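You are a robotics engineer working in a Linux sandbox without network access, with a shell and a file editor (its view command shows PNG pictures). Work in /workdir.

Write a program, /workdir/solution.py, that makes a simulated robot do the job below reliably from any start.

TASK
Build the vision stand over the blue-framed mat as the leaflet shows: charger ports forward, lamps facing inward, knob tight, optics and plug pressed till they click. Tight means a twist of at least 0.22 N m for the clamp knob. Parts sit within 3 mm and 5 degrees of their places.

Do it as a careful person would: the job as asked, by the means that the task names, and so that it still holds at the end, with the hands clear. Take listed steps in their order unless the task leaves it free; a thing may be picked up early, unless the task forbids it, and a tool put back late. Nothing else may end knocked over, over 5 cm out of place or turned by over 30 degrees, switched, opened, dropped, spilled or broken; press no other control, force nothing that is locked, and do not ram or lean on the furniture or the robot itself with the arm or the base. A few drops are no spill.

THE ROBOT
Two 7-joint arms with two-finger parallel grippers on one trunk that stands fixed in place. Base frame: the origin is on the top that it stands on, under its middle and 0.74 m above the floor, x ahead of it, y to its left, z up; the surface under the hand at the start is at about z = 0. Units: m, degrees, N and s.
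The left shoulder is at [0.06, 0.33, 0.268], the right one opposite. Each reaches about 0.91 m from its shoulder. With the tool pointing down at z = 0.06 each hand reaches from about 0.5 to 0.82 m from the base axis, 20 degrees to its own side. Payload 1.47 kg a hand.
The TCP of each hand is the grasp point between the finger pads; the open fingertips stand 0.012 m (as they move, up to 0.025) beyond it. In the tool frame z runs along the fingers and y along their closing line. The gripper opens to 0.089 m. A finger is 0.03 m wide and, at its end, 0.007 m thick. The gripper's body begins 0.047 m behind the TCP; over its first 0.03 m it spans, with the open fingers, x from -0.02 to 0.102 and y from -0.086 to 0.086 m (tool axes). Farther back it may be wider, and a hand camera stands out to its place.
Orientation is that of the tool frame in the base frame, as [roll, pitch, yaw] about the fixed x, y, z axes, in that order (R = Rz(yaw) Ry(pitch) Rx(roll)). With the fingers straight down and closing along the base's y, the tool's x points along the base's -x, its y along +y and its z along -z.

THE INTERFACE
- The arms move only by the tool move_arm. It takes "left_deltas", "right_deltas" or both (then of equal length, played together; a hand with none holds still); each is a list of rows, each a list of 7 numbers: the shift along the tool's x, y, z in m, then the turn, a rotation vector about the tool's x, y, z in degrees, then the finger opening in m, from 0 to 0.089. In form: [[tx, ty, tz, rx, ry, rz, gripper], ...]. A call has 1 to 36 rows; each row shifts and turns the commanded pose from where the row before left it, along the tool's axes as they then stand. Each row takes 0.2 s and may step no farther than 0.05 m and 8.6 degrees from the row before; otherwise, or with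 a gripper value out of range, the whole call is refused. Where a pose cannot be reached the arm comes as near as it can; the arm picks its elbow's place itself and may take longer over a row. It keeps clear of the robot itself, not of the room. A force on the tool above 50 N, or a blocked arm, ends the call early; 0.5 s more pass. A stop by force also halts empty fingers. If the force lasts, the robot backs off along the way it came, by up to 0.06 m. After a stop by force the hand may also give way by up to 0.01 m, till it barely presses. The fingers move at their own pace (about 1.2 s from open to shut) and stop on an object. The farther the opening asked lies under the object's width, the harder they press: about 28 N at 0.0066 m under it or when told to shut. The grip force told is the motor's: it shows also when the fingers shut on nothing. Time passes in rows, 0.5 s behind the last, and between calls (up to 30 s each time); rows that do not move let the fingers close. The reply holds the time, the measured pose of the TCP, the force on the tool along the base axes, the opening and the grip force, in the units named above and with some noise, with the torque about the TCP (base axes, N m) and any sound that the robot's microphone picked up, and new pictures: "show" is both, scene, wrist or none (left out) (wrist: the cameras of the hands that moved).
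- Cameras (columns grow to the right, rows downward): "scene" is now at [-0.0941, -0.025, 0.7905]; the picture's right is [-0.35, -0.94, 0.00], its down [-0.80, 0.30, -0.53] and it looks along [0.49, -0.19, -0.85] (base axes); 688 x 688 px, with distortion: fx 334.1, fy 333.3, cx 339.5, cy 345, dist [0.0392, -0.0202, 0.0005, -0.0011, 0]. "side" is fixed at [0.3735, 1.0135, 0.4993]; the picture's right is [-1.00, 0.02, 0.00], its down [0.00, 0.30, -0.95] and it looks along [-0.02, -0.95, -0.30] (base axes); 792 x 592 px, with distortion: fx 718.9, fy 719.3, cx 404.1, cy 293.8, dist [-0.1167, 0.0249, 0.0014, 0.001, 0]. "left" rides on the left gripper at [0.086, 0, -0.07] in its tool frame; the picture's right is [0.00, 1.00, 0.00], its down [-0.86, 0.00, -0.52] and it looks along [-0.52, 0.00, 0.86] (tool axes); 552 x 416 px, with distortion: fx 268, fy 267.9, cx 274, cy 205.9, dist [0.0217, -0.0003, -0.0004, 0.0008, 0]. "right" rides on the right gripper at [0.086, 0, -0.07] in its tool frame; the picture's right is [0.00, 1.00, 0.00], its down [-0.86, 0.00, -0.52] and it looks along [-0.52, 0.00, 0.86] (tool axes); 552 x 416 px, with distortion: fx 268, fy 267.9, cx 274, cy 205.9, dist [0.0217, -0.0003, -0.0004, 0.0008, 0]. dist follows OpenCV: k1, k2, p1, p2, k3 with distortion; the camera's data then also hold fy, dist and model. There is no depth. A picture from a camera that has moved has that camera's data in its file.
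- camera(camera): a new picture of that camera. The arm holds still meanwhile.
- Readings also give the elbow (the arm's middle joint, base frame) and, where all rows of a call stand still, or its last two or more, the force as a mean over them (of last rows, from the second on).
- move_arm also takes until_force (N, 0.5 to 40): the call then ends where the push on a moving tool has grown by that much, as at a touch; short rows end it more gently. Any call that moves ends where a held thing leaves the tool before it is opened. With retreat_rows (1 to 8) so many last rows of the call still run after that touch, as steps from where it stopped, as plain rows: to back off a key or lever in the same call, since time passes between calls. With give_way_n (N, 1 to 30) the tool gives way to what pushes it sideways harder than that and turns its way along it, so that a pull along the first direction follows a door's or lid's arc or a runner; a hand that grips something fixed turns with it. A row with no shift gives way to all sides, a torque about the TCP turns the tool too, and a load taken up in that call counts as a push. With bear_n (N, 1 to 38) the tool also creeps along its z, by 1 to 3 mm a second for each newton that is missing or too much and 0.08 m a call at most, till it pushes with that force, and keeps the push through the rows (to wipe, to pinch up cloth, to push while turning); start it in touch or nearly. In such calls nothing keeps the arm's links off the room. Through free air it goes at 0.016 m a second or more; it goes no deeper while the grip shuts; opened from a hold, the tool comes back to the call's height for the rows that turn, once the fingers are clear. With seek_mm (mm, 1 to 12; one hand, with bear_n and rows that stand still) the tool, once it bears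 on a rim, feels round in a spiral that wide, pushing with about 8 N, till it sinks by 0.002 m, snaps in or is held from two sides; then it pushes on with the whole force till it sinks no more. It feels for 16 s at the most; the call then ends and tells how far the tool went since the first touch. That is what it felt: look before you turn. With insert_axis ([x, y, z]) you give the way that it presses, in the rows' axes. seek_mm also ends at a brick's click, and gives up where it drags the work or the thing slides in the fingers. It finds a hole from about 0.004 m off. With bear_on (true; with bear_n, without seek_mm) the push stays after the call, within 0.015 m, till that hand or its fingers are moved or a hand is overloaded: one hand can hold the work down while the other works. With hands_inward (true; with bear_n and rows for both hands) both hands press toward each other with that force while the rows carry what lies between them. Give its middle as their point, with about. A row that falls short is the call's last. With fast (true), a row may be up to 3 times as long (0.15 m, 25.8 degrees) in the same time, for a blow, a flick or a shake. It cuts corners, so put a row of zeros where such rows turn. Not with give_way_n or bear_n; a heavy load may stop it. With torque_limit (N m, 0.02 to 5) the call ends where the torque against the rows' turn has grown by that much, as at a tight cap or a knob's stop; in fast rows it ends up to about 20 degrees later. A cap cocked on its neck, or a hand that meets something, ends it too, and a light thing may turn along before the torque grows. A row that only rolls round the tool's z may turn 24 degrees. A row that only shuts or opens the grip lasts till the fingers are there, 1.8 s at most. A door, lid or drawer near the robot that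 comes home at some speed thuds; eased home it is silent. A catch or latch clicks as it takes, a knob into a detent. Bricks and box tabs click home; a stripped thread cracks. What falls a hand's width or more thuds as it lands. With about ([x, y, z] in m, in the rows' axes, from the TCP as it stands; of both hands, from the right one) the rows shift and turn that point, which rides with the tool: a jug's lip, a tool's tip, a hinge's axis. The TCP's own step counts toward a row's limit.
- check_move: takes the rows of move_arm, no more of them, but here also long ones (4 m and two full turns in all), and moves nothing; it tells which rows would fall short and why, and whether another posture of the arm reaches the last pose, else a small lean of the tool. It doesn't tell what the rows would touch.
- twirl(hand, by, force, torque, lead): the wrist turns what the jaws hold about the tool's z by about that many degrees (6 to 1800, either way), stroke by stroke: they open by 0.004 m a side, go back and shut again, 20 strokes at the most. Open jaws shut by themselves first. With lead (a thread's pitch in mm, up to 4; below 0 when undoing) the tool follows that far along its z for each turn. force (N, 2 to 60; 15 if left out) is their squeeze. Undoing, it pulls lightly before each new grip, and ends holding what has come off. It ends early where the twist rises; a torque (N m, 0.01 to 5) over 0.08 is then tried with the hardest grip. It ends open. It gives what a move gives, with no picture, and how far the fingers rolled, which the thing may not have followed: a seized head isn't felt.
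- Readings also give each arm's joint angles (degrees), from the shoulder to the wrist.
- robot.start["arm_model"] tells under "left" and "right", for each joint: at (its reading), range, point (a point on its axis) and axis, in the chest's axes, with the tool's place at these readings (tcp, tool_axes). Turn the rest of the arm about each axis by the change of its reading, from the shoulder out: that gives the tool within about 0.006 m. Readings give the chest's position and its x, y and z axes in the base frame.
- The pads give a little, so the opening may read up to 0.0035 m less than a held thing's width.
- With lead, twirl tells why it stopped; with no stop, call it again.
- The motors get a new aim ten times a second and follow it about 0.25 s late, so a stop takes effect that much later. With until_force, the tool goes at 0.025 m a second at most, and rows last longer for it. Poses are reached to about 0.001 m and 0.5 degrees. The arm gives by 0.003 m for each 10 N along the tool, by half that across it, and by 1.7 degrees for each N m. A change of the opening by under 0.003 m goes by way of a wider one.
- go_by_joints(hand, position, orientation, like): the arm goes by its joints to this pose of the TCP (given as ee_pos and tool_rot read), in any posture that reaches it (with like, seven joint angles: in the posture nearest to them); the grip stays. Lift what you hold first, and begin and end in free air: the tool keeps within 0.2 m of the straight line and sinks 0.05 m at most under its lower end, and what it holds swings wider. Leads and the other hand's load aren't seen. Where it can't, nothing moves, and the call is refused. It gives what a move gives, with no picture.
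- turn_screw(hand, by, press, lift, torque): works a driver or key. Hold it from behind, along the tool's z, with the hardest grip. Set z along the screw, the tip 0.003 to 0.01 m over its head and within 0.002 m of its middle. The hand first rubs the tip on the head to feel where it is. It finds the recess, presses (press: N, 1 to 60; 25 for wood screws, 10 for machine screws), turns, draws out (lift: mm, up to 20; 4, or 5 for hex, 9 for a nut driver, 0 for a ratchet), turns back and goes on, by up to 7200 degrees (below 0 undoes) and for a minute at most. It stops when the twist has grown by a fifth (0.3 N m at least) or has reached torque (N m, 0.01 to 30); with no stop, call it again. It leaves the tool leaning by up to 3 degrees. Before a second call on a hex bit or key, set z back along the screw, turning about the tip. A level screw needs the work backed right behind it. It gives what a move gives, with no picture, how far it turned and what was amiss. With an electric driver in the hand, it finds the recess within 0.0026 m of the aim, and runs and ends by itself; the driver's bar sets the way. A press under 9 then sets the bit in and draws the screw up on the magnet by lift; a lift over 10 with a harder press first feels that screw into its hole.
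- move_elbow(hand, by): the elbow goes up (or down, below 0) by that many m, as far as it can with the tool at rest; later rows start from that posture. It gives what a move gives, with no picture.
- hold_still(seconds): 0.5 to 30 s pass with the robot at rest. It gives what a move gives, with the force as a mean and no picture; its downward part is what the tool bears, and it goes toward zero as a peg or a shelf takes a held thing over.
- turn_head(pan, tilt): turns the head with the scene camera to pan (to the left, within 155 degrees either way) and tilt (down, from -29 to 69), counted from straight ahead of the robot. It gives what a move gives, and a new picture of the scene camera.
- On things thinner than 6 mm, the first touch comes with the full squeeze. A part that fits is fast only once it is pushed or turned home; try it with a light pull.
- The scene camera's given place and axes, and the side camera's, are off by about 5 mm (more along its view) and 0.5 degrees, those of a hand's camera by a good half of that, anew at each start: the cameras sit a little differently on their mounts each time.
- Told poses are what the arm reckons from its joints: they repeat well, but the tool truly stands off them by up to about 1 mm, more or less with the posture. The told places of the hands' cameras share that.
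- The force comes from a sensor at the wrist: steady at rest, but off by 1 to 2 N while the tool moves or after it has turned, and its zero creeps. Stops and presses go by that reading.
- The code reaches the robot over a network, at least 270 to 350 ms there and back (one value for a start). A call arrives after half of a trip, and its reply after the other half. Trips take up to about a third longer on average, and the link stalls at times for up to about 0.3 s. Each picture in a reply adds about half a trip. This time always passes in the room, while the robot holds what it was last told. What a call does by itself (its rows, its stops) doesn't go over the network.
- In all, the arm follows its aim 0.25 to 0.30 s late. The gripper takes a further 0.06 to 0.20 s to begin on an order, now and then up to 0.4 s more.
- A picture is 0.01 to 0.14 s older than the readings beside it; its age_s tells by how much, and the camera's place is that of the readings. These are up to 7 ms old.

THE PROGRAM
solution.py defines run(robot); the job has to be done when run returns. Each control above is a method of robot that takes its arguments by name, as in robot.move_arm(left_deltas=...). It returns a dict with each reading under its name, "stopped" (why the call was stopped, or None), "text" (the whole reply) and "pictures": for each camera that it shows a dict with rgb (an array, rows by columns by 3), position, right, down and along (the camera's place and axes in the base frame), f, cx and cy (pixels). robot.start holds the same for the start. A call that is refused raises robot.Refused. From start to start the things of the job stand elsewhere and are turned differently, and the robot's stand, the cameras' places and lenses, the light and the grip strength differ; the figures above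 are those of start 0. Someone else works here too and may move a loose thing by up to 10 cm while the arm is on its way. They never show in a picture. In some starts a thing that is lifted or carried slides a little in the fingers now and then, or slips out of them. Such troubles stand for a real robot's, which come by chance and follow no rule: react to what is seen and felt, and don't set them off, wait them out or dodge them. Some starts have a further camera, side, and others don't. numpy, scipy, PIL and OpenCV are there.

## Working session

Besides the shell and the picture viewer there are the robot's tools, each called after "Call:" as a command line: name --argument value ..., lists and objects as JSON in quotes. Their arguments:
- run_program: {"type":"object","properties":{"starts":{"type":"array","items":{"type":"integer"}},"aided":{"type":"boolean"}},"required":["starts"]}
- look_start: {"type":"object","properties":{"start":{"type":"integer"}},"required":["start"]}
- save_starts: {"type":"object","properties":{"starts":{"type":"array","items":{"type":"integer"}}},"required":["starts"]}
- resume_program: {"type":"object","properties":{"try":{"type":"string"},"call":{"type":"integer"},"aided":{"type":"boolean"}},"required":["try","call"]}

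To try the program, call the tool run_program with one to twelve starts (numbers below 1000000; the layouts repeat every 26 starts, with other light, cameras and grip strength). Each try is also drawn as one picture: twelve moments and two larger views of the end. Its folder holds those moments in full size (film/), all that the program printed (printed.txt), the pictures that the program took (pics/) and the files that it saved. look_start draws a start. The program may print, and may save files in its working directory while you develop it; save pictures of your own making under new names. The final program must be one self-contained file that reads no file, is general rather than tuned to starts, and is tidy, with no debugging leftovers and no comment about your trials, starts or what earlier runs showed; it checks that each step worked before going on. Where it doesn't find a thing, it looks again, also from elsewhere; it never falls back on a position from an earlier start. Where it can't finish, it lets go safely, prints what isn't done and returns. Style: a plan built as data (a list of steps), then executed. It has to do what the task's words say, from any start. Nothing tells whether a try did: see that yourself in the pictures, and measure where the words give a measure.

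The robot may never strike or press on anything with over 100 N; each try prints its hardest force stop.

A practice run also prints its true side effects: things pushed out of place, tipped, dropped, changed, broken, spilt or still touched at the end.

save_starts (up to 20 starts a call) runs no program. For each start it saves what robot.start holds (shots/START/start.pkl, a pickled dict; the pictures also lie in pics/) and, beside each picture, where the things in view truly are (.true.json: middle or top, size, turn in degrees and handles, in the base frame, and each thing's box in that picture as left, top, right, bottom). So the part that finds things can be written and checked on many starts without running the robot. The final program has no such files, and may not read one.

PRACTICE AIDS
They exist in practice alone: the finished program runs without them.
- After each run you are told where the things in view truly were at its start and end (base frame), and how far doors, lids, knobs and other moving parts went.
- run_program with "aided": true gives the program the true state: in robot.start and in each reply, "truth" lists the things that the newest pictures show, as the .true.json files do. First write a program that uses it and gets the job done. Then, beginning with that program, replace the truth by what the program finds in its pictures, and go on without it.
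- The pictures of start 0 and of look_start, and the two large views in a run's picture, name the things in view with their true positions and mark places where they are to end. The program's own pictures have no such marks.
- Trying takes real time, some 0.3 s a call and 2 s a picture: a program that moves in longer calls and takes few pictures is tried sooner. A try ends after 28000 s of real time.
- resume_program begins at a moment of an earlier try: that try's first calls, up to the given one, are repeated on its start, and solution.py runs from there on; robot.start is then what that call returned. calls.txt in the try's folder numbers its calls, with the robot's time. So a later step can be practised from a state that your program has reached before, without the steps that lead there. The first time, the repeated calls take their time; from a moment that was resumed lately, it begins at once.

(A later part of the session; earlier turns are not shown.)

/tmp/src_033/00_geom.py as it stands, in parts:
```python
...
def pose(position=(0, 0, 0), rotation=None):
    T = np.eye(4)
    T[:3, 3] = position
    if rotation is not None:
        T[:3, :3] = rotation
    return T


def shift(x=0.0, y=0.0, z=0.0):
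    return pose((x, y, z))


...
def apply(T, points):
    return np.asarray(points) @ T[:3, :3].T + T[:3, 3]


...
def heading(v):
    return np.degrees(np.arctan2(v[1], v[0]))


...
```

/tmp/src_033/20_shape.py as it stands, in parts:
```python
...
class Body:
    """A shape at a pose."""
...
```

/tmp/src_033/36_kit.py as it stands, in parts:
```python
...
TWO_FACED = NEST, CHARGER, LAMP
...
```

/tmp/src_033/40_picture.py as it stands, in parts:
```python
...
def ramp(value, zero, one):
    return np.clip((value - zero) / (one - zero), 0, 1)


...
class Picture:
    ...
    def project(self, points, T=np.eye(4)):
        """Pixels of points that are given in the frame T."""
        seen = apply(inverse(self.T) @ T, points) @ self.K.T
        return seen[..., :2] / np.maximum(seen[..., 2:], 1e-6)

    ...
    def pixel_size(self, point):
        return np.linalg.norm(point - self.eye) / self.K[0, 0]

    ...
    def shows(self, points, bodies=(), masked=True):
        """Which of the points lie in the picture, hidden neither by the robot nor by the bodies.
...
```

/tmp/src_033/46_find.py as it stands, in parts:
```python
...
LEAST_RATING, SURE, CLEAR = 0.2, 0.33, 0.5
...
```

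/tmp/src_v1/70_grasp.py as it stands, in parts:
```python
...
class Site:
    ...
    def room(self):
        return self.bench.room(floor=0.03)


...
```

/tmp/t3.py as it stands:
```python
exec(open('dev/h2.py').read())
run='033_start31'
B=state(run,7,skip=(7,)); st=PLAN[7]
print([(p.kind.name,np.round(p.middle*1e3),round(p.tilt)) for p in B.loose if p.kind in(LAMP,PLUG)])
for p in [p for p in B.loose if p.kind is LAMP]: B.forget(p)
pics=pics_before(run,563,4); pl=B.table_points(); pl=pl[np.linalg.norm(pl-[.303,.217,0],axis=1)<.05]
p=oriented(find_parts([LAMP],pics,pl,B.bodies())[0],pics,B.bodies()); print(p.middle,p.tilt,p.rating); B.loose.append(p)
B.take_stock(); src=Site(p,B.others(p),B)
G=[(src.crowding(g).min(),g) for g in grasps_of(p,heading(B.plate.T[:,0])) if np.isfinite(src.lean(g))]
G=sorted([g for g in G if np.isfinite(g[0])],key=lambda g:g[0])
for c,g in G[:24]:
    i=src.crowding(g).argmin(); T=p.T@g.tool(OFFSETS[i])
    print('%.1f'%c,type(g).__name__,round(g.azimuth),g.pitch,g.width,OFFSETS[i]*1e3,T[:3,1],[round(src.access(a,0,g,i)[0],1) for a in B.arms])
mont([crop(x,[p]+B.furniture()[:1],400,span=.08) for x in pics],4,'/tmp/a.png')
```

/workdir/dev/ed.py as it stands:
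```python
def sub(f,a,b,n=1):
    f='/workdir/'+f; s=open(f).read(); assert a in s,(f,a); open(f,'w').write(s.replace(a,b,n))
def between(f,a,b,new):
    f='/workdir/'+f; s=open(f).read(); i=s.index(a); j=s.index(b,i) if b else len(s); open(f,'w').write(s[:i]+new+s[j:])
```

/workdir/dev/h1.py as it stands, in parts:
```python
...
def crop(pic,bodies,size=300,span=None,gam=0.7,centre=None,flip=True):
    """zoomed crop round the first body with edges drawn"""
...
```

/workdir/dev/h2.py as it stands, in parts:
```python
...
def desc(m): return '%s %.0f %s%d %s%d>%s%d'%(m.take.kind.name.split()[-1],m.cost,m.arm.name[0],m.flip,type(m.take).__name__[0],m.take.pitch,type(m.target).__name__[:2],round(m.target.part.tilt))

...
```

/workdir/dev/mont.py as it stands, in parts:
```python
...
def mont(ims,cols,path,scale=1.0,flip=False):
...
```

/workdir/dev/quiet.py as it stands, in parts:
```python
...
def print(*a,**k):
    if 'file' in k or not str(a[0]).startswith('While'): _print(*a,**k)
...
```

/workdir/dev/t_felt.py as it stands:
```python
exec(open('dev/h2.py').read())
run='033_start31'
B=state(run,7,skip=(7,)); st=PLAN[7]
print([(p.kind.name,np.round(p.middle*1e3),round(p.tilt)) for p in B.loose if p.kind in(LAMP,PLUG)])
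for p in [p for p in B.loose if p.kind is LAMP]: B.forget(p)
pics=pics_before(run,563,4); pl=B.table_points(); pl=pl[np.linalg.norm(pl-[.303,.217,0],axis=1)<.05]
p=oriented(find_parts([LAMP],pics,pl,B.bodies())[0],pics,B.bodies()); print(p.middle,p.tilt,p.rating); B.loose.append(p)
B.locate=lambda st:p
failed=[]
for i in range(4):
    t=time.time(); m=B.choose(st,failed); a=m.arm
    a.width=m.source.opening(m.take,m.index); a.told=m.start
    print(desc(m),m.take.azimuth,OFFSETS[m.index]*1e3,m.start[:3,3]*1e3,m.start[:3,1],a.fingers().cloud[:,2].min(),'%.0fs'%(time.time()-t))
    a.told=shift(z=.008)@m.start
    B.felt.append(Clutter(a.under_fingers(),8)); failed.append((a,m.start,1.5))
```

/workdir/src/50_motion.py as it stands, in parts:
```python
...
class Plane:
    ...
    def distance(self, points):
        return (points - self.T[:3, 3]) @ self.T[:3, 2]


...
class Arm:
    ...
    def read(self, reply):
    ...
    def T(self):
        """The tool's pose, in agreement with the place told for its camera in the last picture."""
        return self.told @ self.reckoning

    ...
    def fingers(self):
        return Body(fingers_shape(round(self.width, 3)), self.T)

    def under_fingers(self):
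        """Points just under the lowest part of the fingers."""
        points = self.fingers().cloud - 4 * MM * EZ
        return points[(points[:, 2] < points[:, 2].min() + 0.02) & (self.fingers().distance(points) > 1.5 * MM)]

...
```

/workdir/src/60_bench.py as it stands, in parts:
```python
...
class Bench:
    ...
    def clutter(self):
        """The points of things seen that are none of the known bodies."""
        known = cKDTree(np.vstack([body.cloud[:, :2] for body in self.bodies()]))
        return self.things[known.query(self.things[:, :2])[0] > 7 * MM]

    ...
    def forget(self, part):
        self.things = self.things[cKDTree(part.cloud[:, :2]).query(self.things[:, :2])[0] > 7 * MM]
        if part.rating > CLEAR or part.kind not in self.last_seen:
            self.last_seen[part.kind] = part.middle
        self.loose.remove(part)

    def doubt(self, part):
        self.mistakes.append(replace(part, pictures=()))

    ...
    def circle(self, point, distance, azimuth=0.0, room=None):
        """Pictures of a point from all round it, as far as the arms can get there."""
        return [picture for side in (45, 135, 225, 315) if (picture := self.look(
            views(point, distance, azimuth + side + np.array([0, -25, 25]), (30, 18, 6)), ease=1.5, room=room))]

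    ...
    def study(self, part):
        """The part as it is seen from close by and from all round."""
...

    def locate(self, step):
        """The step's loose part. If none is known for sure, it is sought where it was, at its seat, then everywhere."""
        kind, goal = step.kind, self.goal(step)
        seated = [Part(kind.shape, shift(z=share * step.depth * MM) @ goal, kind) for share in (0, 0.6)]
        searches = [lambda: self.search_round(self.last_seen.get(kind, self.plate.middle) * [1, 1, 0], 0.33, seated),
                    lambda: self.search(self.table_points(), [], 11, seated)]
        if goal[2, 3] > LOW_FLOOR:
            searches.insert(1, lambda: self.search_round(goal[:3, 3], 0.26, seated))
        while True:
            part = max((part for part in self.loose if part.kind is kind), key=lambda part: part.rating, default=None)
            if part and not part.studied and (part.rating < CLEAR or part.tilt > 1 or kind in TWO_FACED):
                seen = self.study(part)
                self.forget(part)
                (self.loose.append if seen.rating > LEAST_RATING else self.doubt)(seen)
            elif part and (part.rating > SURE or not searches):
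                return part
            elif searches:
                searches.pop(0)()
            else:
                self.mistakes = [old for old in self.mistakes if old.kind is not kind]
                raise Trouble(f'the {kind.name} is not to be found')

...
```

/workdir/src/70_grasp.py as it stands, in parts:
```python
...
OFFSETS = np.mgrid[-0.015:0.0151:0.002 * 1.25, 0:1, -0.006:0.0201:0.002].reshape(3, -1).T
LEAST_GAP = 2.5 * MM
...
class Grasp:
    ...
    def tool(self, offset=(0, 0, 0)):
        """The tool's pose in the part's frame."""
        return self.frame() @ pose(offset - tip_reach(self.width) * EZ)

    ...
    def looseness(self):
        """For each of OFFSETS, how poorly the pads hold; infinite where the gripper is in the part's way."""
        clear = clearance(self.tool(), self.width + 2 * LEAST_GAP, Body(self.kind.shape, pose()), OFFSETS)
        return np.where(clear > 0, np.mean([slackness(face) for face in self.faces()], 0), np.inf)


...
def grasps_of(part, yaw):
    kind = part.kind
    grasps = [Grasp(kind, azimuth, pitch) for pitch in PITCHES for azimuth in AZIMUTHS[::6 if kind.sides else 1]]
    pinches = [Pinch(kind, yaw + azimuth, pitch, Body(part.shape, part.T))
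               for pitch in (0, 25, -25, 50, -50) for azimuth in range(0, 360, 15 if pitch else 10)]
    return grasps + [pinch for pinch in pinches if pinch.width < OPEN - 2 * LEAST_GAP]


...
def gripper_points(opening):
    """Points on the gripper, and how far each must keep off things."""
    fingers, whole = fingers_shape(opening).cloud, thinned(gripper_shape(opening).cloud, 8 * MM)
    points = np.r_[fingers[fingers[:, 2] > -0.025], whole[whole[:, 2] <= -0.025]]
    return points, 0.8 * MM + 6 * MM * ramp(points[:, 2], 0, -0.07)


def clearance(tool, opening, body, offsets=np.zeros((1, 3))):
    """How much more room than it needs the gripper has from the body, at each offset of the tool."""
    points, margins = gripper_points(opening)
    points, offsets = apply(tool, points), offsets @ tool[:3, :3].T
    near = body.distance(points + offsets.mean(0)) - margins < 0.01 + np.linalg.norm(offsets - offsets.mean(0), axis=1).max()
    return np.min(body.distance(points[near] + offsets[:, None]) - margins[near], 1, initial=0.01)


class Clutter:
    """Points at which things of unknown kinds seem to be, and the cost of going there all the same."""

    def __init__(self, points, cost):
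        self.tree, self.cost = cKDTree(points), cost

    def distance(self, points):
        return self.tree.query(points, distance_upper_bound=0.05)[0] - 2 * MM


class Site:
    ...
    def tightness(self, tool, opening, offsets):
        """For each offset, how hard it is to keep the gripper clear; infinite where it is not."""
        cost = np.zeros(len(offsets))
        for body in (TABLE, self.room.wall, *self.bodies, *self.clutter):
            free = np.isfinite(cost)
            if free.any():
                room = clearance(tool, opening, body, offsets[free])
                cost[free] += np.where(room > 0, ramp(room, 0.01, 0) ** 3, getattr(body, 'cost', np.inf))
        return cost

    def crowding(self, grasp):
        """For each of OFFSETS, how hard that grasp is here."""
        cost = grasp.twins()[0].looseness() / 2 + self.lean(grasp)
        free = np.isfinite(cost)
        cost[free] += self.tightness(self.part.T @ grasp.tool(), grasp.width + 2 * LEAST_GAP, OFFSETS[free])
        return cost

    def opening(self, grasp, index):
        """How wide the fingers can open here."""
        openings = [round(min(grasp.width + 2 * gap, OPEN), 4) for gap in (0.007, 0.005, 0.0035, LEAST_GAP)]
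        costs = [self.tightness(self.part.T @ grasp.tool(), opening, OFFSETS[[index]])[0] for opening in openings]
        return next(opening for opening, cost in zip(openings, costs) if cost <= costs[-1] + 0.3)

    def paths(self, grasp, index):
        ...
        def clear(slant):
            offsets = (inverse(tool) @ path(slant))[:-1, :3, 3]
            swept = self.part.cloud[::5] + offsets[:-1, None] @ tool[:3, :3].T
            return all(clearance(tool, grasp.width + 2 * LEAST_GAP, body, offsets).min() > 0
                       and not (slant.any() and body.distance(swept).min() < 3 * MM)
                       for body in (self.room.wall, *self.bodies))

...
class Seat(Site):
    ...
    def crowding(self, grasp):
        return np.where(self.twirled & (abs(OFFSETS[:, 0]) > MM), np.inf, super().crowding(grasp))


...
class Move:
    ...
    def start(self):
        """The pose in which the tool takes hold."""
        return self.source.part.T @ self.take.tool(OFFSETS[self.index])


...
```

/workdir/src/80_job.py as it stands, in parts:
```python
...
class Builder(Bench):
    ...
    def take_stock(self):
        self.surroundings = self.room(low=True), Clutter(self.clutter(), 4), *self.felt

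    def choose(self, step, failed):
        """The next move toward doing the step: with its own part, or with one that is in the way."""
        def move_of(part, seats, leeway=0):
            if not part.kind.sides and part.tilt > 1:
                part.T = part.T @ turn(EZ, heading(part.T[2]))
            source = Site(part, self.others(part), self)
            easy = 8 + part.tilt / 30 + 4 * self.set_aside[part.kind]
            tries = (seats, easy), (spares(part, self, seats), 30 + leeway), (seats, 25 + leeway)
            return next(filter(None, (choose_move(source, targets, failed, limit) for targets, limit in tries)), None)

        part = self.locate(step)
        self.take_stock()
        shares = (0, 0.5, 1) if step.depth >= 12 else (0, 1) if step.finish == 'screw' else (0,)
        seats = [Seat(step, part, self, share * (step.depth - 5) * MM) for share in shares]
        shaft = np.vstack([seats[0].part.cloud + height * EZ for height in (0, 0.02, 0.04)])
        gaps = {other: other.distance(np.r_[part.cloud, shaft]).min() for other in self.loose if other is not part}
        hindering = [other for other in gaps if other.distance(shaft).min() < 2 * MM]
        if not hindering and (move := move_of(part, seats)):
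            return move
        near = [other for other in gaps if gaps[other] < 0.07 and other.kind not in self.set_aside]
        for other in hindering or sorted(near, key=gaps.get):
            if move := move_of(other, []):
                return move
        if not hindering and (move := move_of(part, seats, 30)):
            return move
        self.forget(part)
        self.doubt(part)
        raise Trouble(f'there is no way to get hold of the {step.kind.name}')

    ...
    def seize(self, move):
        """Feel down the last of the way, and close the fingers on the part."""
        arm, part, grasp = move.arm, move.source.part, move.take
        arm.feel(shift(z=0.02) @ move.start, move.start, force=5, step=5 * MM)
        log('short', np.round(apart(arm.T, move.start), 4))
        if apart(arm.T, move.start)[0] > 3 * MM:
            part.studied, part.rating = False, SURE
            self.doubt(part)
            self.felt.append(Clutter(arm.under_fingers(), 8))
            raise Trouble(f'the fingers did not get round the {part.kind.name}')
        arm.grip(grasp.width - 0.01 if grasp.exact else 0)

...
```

View /tmp/a.png

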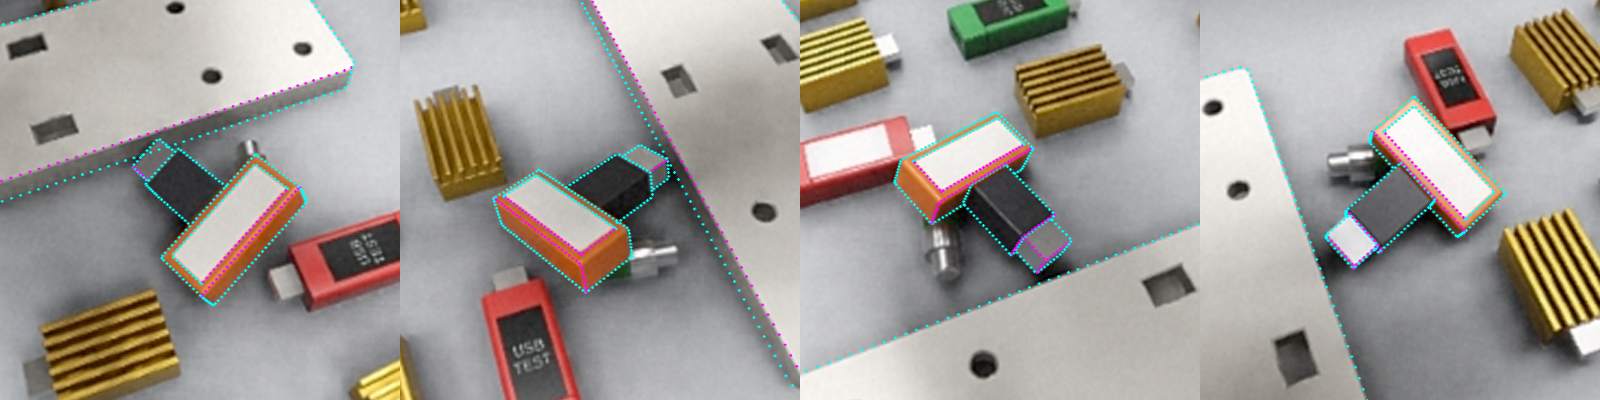

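```bash
cd /workdir && export OMP_NUM_THREADS=1 OPENBLAS_NUM_THREADS=1 && sed -n 575,586p runs/033_start31/log.txt | grep -v pic | sed 's/  */ /g' | cut -c1-200; sed -n '1,7p' dev/t_felt.py > /tmp/t3.py && cat >> /tmp/t3.py <<'E'
B.locate=lambda st:p
m=B.choose(st,[]); w=m.source.opening(m.take,m.index); print(desc(m),w)
hs=np.arange(0,.03,.002); print(clearance(m.start,w,p,np.outer(hs,m.start[2,:3]))*1e3)
E
python3 /tmp/t3.py
```

```text
oriented [1178, 169]
 #374 move_arm l 12r t 1039.8 p [299.8 246.4 98.3] F [ 0.1 0. -0.2] M [0. 0. 0.] w 68.0 0.1 
 #375 move_arm l 1r {'show': 'wrist'} t 1040.8 p [299.7 246.4 98.5] F [ 0.1 0. -0.4] M [-0.01 0.02 0. ] w 68.0 0.1 
recheck side lamp [0. 0.68] 0.73 [302.63 216.03 13.49] ('TRUE', [0.303, 0.218, 0.015], -2.0, 82, [-0.005, 0.035])
oriented [1191, 193]
 #376 move_arm l 13r {'until_force': 5} t 1044.9 p [298.1 245.6 46.9] F [-0.1 -0.4 1.3] M [ 0.04 0.04 -0.04] w 68.0 0.1 stopped in row 13 (left hand): the force on the tool changed by as much as was a
short [0.01 0.27]
TROUBLE the fingers did not get round the side lamp
 #377 move_arm l 15r t 1048.8 p [300.2 245.9 237.5] F [ 0. -0.3 0.1] M [ 0.03 0. -0.02] w 68.0 0.0 
 #378 go_by_joints l t 1051.7 p [246. 531.6 291.9] F [ 0. -0.4 0.1] M [0.07 0.01 0.01] w 68.0 0.0 dq2 q[-71 -36 9 138 18 86 47]
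 #379 go_by_joints l t 1053.6 p [-77.1 621.6 348.4] F [0.3 0.5 0.2] M [-0.08 0.06 0. ] w 68.0 0.1 dq4 q[-111 -30 -3 125 -1 85 1]
[('side lamp', array([302., 217.,  14.]), 83), ('radio plug', array([322., 313.,   8.]), 90)]
[0.3  0.22 0.01] 82.42272121862773 0.6299447197743767
lamp 16 l0 G60>Sp0 0.068
[ 6.3   5.69  5.09  4.48  4.    4.1   4.78  5.58  6.74  8.15  9.73 10.   10.   10.   10.  ]
```

```bash
cd /workdir && export OMP_NUM_THREADS=1 OPENBLAS_NUM_THREADS=1 && grep -n "def find_clutter" -A32 src/46_find.py; sed -n '1,7p' dev/t_felt.py > /tmp/t3.py && cat >> /tmp/t3.py <<'E'
B.locate=lambda st:p
m=B.choose(st,[]); src=m.source; C=src.clutter[0]; a=m.arm
a.width=.068; a.told=shift(z=.0087)@m.start; F=Clutter(a.under_fingers(),8)
def count(g,i,C,w=None):
    pts,mg=gripper_points(w or g.width+2*LEAST_GAP); return int(np.sum(C.distance(apply(p.T@g.tool(OFFSETS[i]),pts))<mg))
print('G60',count(m.take,m.index,C),count(m.take,m.index,C,.068),count(m.take,m.index,F),count(m.take,m.index,F,.068))
for g in grasps_of(p,heading(B.plate.T[:,0])):
    if not g.exact and g.pitch==0 and round(g.azimuth) in(290,300,280,20,200):
        c=src.crowding(g); ok=np.flatnonzero(np.isfinite(c))
        print(round(g.azimuth),sorted([(count(g,i,C),count(g,i,F),round(float(c[i]),1),tuple((OFFSETS[i,::2]*1e3).round().tolist())) for i in ok])[:40:6],count(g,c.argmin(),C),count(g,c.argmin(),F))
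im=crop(pics[0],[p,a.fingers()],700,span=.07,flip=False); c=pics[0].project(p.middle); k=700/(2*.07/pics[0].pixel_size(p.middle))
for u in (pics[0].project(C.tree.data)-c)*k+350:
    if abs(u).max()<3000: cv2.circle(im,tuple(u.astype(int).tolist()),2,(255,0,0),-1)
mont([im],1,'/tmp/a.png')
E
python3 /tmp/t3.py
```

```text
[('side lamp', array([302., 217.,  14.]), 83), ('radio plug', array([322., 313.,   8.]), 90)]
[0.3  0.22 0.01] 82.42272121862773 0.6299447197743767
G60 45 84 16 61
20 [] 11 0
200 [] 33 0
280 [(24, 11, 6.1, (-8.0, 4.0)), (33, 15, 6.0, (-5.0, 4.0)), (38, 12, 5.9, (-8.0, 6.0)), (42, 8, 6.1, (-12.0, 8.0)), (44, 13, 5.6, (-8.0, 10.0)), (46, 4, 6.2, (-12.0, 10.0)), (48, 5, 6.6, (-15.0, 10.0))] 74 22
290 [(21, 8, 5.4, (-5.0, 4.0)), (27, 11, 5.2, (-5.0, 6.0)), (31, 17, 5.6, (10.0, 4.0)), (34, 25, 5.1, (3.0, 6.0)), (38, 13, 5.0, (-2.0, 8.0)), (40, 10, 6.2, (-12.0, 14.0)), (40, 33, 5.4, (10.0, 6.0))] 37 18
300 [(17, 7, 6.6, (-15.0, 4.0)), (26, 12, 6.4, (15.0, 4.0)), (29, 14, 5.8, (10.0, 6.0)), (31, 19, 5.6, (3.0, 6.0)), (37, 5, 6.5, (-15.0, 10.0)), (40, 22, 5.7, (10.0, 8.0)), (43, 20, 5.5, (5.0, 8.0))] 60 21
```

View /tmp/a.png

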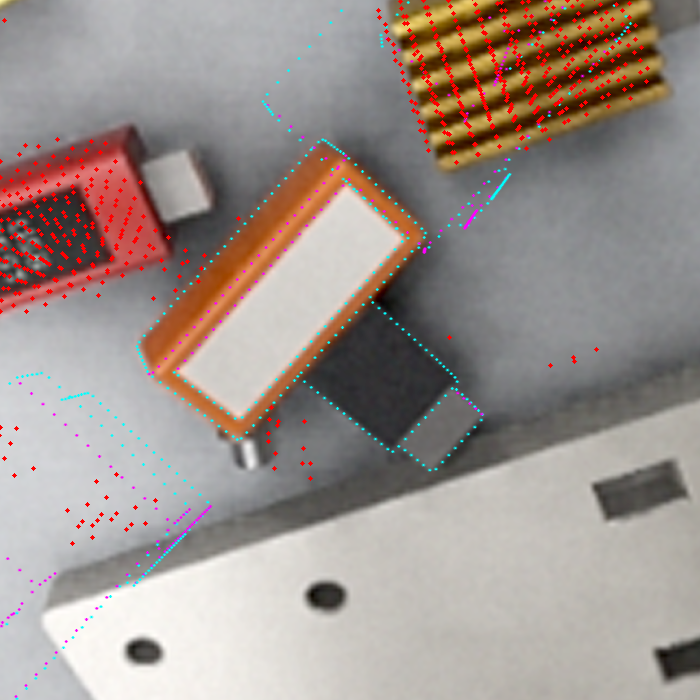

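```bash
cd /workdir && export OMP_NUM_THREADS=1 OPENBLAS_NUM_THREADS=1 && cat > /tmp/e2.py <<'E'
exec(open('dev/ed.py').read())
f='src/70_grasp.py'
between(f,"def clearance(tool","class Clutter:",'''def clearances(tool, opening, body, offsets):
    """How much more room than they need the gripper's points near the body have, at each offset of the tool."""
    points, margins = gripper_points(opening)
    points, offsets = apply(tool, points), offsets @ tool[:3, :3].T
    middle = offsets.mean(0)
    near = body.distance(points + middle) - margins < 0.01 + np.linalg.norm(offsets - middle, axis=1).max()
    return body.distance(points[near] + offsets[:, None]) - margins[near]


def fits(tool, opening, body, offsets):
    return np.all(clearances(tool, opening, body, offsets) > 0, 1)


''')
sub(f,"""        clear = clearance(self.tool(), self.width + 2 * LEAST_GAP, Body(self.kind.shape, pose()), OFFSETS)
        return np.where(clear > 0,""","""        clear = fits(self.tool(), self.width + 2 * LEAST_GAP, Body(self.kind.shape, pose()), OFFSETS)
        return np.where(clear,""")
sub(f,"""                room = clearance(tool, opening, body, offsets[free])
                cost[free] += np.where(room > 0, ramp(room, 0.01, 0) ** 3, getattr(body, 'cost', np.inf))
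""","""                room = clearances(tool, opening, body, offsets[free])
                overlap = np.sqrt(np.sum(room <= 0, 1))
                blocked = body.cost * overlap if body in self.clutter else np.where(overlap, np.inf, 0)
                cost[free] += ramp(room.min(1, initial=0.01), 0.01, 0) ** 3 + blocked
""")
sub(f,"clearance(tool, grasp.width + 2 * LEAST_GAP, body, offsets).min() > 0","fits(tool, grasp.width + 2 * LEAST_GAP, body, offsets).all()")
sub(f,"and the cost of going there all the same.","and how much an overlap with them costs.")
f='src/80_job.py'
sub(f,"Clutter(self.clutter(), 4)","Clutter(self.clutter(), 0.6)")
sub(f,"Clutter(arm.under_fingers(), 8)","Clutter(arm.under_fingers(), 1.2)")
E
python3 /tmp/e2.py; cat dev/ed.py; grep -n "clearance(" src/*.py; grep -n "class Clutter" -B3 src/70_grasp.py; grep -n "^class Body" -B1 -A6 src/20_shape.py; grep -n "def fits\|def fit\b\|fits" src/*.py | cut -c1-120; sed -i 's/under_fingers(),8/under_fingers(),1.2/; s/m.start\[:3,1\],/m.start[:3,1],a.width,/' dev/t_felt.py; python3 dev/t_felt.py
```

```text
def sub(f,a,b,n=1):
    f='/workdir/'+f; s=open(f).read(); assert a in s,(f,a); open(f,'w').write(s.replace(a,b,n))
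def between(f,a,b,new):
    f='/workdir/'+f; s=open(f).read(); i=s.index(a); j=s.index(b,i) if b else len(s); open(f,'w').write(s[:i]+new+s[j:])
123-    return np.all(clearances(tool, opening, body, offsets) > 0, 1)
124-
125-
126:class Clutter:
178-@dataclass(eq=False)
179:class Body:
180-    """A shape at a pose."""
181-    shape: Shape
182-    T: np.ndarray
183-
184-    @property
185-    def middle(self):
src/40_picture.py:215:def fit(body, pictures, spread, others=(), reaches=(3, 2, 2), search=0, pivot=None, masked=True):
src/46_find.py:127:    fits = [fit(part.at(turned(part.T, EZ, angle)), pictures, (2, 2, 0.3, 0, 0, 3), others, search=6)
src/46_find.py:130:               for quarter, T in enumerate(fits) for half in (0, 180)[:2 // part.kind.sides] for over
src/70_grasp.py:62:        clear = fits(self.tool(), self.width + 2 * LEAST_GAP, Body(self.kind.shape, pose()), OFFSETS)
src/70_grasp.py:122:def fits(tool, opening, body, offsets):
src/70_grasp.py:187:            return all(fits(tool, grasp.width + 2 * LEAST_GAP, body, offsets).all()
[('side lamp', array([302., 217.,  14.]), 83), ('radio plug', array([322., 313.,   8.]), 90)]
[0.3  0.22 0.01] 82.42272121862773 0.6299447197743767
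lamp 17 l0 G60>Sp0 90 [ 5.  0. -4.] [296.44 251.3   38.17] [ 0.88  0.38 -0.3 ] 0.059 0.0034154816232386323 7s
lamp 27 l0 G60>Sp0 90 [-15.   0.   4.] [304.99 231.53  38.26] [ 0.88  0.38 -0.3 ] 0.064 0.003696159687528573 5s
plug 17 l0 P0>Sp90 0.13203414071496425 [7.5 0.  4. ] [314.75 312.57  28.52] [-0.  1. -0.] 0.04 0.00464479859371511 14s
plug 21 l0 G-90>Sp90 180 [7.5 0.  4. ] [322.31 313.57  29.15] [-1.    0.01 -0.  ] 0.028 0.004385729158201096 13s
```

```bash
cd /workdir && export OMP_NUM_THREADS=1 OPENBLAS_NUM_THREADS=1 && sed -i 's/\bfits(/clears(/' src/70_grasp.py && cat src/46_find.py | sed -n 1,206p
```

```text
# ---------------------------------------------------------------- finding parts

# The ratings above which a sighting is worth a closer look, is trusted, and is beyond doubt.
LEAST_RATING, SURE, CLEAR = 0.2, 0.33, 0.5


@dataclass(eq=False)
class Part(Body):
    """A part as it was seen, how well the pictures bore it out, and those pictures."""
    kind: Kind
    rating: float = 1.0
    pictures: tuple = ()
    studied: bool = False

    @property
    def tilt(self):
        return float(angle_between(self.T[:3, 2], EZ))

    @property
    def top_side(self):
        """The normal, in the part's axes, of that side of it which is most nearly on top."""
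        up = self.T[2, :3]
        return unit(up * (abs(up) == abs(up).max() if self.kind.sides or abs(up[2]) > 0.75 else [1, 1, 0]))

    @property
    def level(self):
        return angle_between(self.top_side, self.T[2, :3]) < 1

    def at(self, T):
        return replace(self, T=T)

    def off(self, T):
        """By what distance and angle the part is off that pose, as far as its symmetry lets one tell."""
        period = 360 / self.kind.sides if self.kind.sides else 1e-3
        spin = heading((inverse(T) @ self.T)[:, 0]) % period
        return (np.linalg.norm(self.middle - self.at(T).middle),
                max(angle_between(self.T[:3, 2], T[:3, 2]), min(spin, period - spin)))

    def collides(self, bodies):
        return any(np.mean(a.distance(b.cloud) < MM) > 0.3
                   for body in self.beside(bodies, 0) for a, b in ((self, body), (body, self)))

    def hover(self, bodies):
        """How far the part would drop till it met the table or one of the bodies; below zero if sunk in.

        What is strung on the column may stay at any height.
        """
        if any(body.shape is COLUMN.shape and body.distance(self.T[None, :3, 3])[0] < 0 for body in bodies):
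            return 0.0
        points, graze = self.cloud, 1.5 * MM
        drops = np.arange(-5 * MM, min(points[:, 2].min(), 0.03), 0.5 * MM)
        met = np.zeros(len(drops), bool)
        for body in self.beside(bodies, 0.01):
            met |= np.mean(body.distance(points - (drops[:, None, None] + graze) * EZ) < -graze, 1) > 0.01
        return drops[met][0] * (not met[0]) if met.any() else points[:, 2].min()


def best_views(points, pictures, others, count=5):
    """The nearest pictures that show most of the points."""
    points = points[::len(points) // 25 + 1]
    nearest = sorted(pictures, key=lambda picture: np.linalg.norm(picture.eye - points.mean(0)))
    return list(itertools.islice((p for p in nearest if p.shows(points, others).mean() > 0.4), count))


def rated(part, pictures, others):
    colour = stencil_of(part.shape).match(part.T[None], pictures)[0][0]
    edges = edge_support(part, pictures, others)
    sunk = [-body.distance(part.cloud).min() for body in part.beside(others, 0)
            if part.tilt > 1 or body.shape is not RACK]
    rests = ramp(max([abs(part.hover(others))] + sunk), 6 * MM, 2 * MM)
    return replace(part, rating=np.sqrt(colour) * edges * rests, pictures=tuple(pictures))


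def levelled(part):
    """The part turned about its middle till its top side is level."""
    up = part.T[2, :3]
    square = turn(unit(np.cross(part.top_side, up)), angle_between(part.top_side, up))
    return part.at(part.T @ pose(part.shape.middle) @ square @ pose(-part.shape.middle))


def settle(part, pictures, others):
    """The part's pose made exact by the edges in the pictures that show it best."""
    def leaning(part):
        return rated(part.at(fit(part, pictures, (2, 2, 2, 9, 9, 9), others, (4, 3, 2, 2), search=8)), pictures, others)

    def resting(part):
        part = part.at(fit(part, pictures, (3, 3, 3, 0, 0, 7), others, (3,), search=10))
        part = part.at(shift(z=-part.hover(others)) @ part.T)
        return rated(part.at(fit(part, pictures, (3, 3, 0.3, 0, 0, 8), others)), pictures, others)

    pictures, others = best_views(part.cloud, pictures, others), part.beside(others, 0.12)
    if len(pictures) < 2:
        return replace(part, rating=0.0)
    if part.tilt > 1:
        options = [part := leaning(part), resting(levelled(part))]
    else:
        options = [part := resting(part)]
        if 0.15 < part.rating < CLEAR and any(body.distance(part.cloud).min() < 2 * MM for body in others):
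            options.append(leaning(part))
    return max(options, key=lambda option: option.rating * (1 if option.level else 0.8))


def evidence(part, pictures, others):
    """How much more of the part's edges and prints the pictures bear out than they deny."""
    length, _, _, found = edge_hits(part, pictures, others)
    total = length @ (found - 0.3)
    for prism, picture in itertools.product(part.shape.prints, pictures):
        points, normals, _ = (values[prism.holds(part.shape.skin[0])] for values in part.shape.skin)
        weights = np.sum(unit(apply(inverse(part.T), picture.eye) - points) * normals, 1) - 0.15
        seen = (weights > 0) & picture.shows(apply(part.T, points), others)
        columns, rows = np.round(picture.project(points[seen], part.T)).astype(int).T
        total += 2 * weights[seen] @ (picture.colours[COLOURS.index(prism.colour), rows, columns] / 255 - 0.25)
    return total


def oriented(part, pictures, others):
    """The part in that one of the turns with the same outline which suits its edges and its prints best."""
    def turned(T, axis, angle):
        return T @ pose(part.shape.middle) @ turn(axis, angle) @ pose(-part.shape.middle)

    pictures, others = best_views(part.cloud, pictures, others), part.beside(others, 0.12)
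    if part.kind is COLLAR and part.tilt > 120:
        return part.at(turned(part.T, EX, 180))
    if part.kind not in TWO_FACED or not pictures:
        return part
    ways = 2 if np.ptp((part.shape.high - part.shape.low)[:2]) < 5 * MM else 1
    fits = [fit(part.at(turned(part.T, EZ, angle)), pictures, (2, 2, 0.3, 0, 0, 3), others, search=6)
            for angle in (0, 90)[:ways]]
    options = [(evidence(part.at(turned(turned(T, EZ, half), EX, over)), pictures, others), 90 * quarter + half, over)
               for quarter, T in enumerate(fits) for half in (0, 180)[:2 // part.kind.sides] for over in (0, 180)[:ways]]
    log('oriented', [round(o[0]) for o in options])
    _, angle, over = max(options)
    return part.at(turned(turned(part.T, EZ, angle), EX, over))


def ledges(places, bodies):
    """The rough heights at which a part may have come to rest, each with the places over which it may."""
    tops = np.vstack([apply(body.T, body.shape.skin[0][body.shape.skin[1] @ body.T[2, :3] > 0.9]) for body in bodies])
    tops = tops[among(tops, places) & (tops[:, 2] > 1.5 * DECK - MM)]
    heights = DECK * np.round((tops[:, 2] + MM) / DECK)
    return [(0, places), (DECK, places)] + [(height, tops[heights == height]) for height in np.unique(heights)]


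def supports(point, ledge, bodies):
    """The heights to try for a part that seems to rest near the point, on a ledge that high."""
    if ledge > DECK:
        return ledge + DECK * np.array([-0.45, -0.1, 0.25])
    raised = any(body.distance(np.r_[point[:2], DECK / 2][None])[0] < 5 * MM for body in bodies)
    return (0, DECK / 3, DECK) if raised else (0,)


def sightings(kind, pictures, places, others, upright):
    """The best guesses at where a part of this kind stands upright, or lies in some other way."""
    stencil, middle, size = stencil_of(kind.shape), kind.patch.mean(0), np.ptp(kind.patch, axis=0)
    attitudes = kind.attitudes([0] if upright else [50, 90, 120, 180]) @ pose(-middle)
    pattern = np.vstack([apply(T, kind.patch[::len(attitudes)]) for T in attitudes])
    reach = 2 * MM + size.max() / 10
    offsets = lattice((-reach, -reach), (reach + MM, reach + MM), reach / (1 + reach // 0.006)) if upright else [0]
    spots = []
    for ledge, region in ledges(places, others):
        heights = ledge + (middle[2] if upright else size.min() / 2)
        heights = heights + size[2] * (np.linspace(-0.4, 0.4, 6) if upright and size[2] > 0.05 else np.zeros(1))
        some = colour_spots(pictures, kind.colour, heights, pattern, region)
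        some = some[np.all([body.distance(some) > 2 * MM for body in others], 0)]
        spots.extend(np.insert(some, 3, ledge, 1)[:2 if ledge > DECK else 14 if upright else 8])
    starts = []
    for *spot, ledge in thinned(np.reshape(spots, (-1, 4)), 0.012):
        if len(near := best_views(spot + 4 * MM * directions(9), pictures, others, 4)) > 1:
            poses = np.vstack([pose(np.add(spot, offset)) @ attitudes for offset in offsets])
            poses = np.vstack([stencil.standing(poses, support) for support in supports(spot, ledge, others)])
            scores = stencil.scores(poses, near)
            starts.append((scores.max(), poses[np.argsort(-scores)[:3 if upright else 8]], near))
    spread = (3, 3, 1.5, 0, 0, 8) if upright else (2.5, 2.5, 0.7, 9, 9, 14)
    guesses = [guess for _, poses, near in sorted(starts, key=lambda start: -start[0])[:10]
               for guess in zip(*stencil.climb(poses, near, spread, rounds=7, tries=30))]
    found = []
    for T, score in sorted(guesses, key=lambda guess: -guess[1]):
        part = Part(kind.shape, T, kind)
        twins = sum(np.linalg.norm(part.middle - other.middle) < 0.01 for other in found)
        enough = 5 if any(other.rating > CLEAR for other in found) else 16
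        if score > 0.3 and len(found) < enough and twins < 2 and not part.collides(others):
            found.append(settle(part, pictures, others))
    return found


def find_parts(kinds, pictures, places, others, weighed=lambda part: part, hunches=()):
    """The parts of these kinds that the pictures show at the places, apart from the other bodies."""
    def guess(kind, others, upright):
        return map(weighed, sightings(kind, pictures, places, others, upright))

    def choose(least):
        chosen = []
        for part in sorted(guesses, key=lambda part: -part.rating * (1 if part.tilt < 1 else 0.8)):
            wanted = kinds.count(part.kind) > sum(other.kind is part.kind for other in chosen)
            if wanted and part.rating > least and not part.collides(chosen):
                chosen.append(part)
        return chosen

    guesses = [weighed(settle(hunch, pictures, others)) for hunch in hunches if hunch.kind in kinds]
    guesses += [part for kind in Counter(kinds) for part in guess(kind, others, True)]
    sure = choose(0.55)
    for kind in Counter(kinds) - Counter(part.kind for part in sure):
        guesses += [*guess(kind, others + sure, False), *(guess(kind, others + sure, True) if sure else ())]
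    return choose(LEAST_RATING)
```

```bash
cd /workdir && export OMP_NUM_THREADS=1 OPENBLAS_NUM_THREADS=1 && cat > /tmp/e3.py <<'E'
exec(open('dev/ed.py').read())
sub('src/46_find.py',"""    def at(self, T):
        return replace""","""    @property
    def uncertain(self):
        \"\"\"Whether the part calls for a close look before it is taken.\"\"\"
        return not self.studied and (self.rating < CLEAR or self.tilt > 1 or self.kind in TWO_FACED)

    def at(self, T):
        return replace""")
f='src/60_bench.py'
sub(f,"""    def locate(self, step):""","""    def verify(self, part):
        \"\"\"Replace what is known of a loose part by what a close look shows.\"\"\"
        seen = self.study(part)
        self.forget(part)
        if seen.rating > LEAST_RATING:
            self.loose.append(seen)
        else:
            self.doubt(seen)
        return seen

    def locate(self, step):""")
between(f,"            if part and not part.studied and","            elif part and (part.rating > SURE","""            if part and part.uncertain:
                self.verify(part)
""")
sub('src/80_job.py',"""            if move := move_of(other, []):
""","""            other = self.verify(other) if other.uncertain else other
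            if other.rating > (LEAST_RATING if hindering else CLEAR) and (move := move_of(other, [])):
""")
E
python3 /tmp/e3.py && ./mk.sh dev/spy.py dev/quiet.py && timeout 500 python3 dev/t_route.py 17 033_start58 033_start59
```

```text
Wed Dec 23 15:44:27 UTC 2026
033_start58 peg:3/18 peg:1/10 lamp*:1/10 peg*:1/11 peg:4/19 peg:1/10 nest:1/10 char:2/14 lamp:2/14 lamp:1/11 colu:4/14 arm:3/32 coll:1/24 knob:1/25 pin:1/21 ligh:1/21 lens:1/22 came:1/25 plug:1/28 68s
033_start59 peg:1/11 peg:4/20 peg:1/10 peg:2/14 nest:4/21 char:1/11 lamp:1/10 lamp*:2/14 
   !! lamp 10 l0 G-30>Se0 the left arm has no clear way load=False
 lamp:5/20 colu:1/10 arm:1/22 coll:1/24 knob:1/25 pin:2/25 ligh:2/22 lens:2/36 came:1/28 plug:1/28 59s
```

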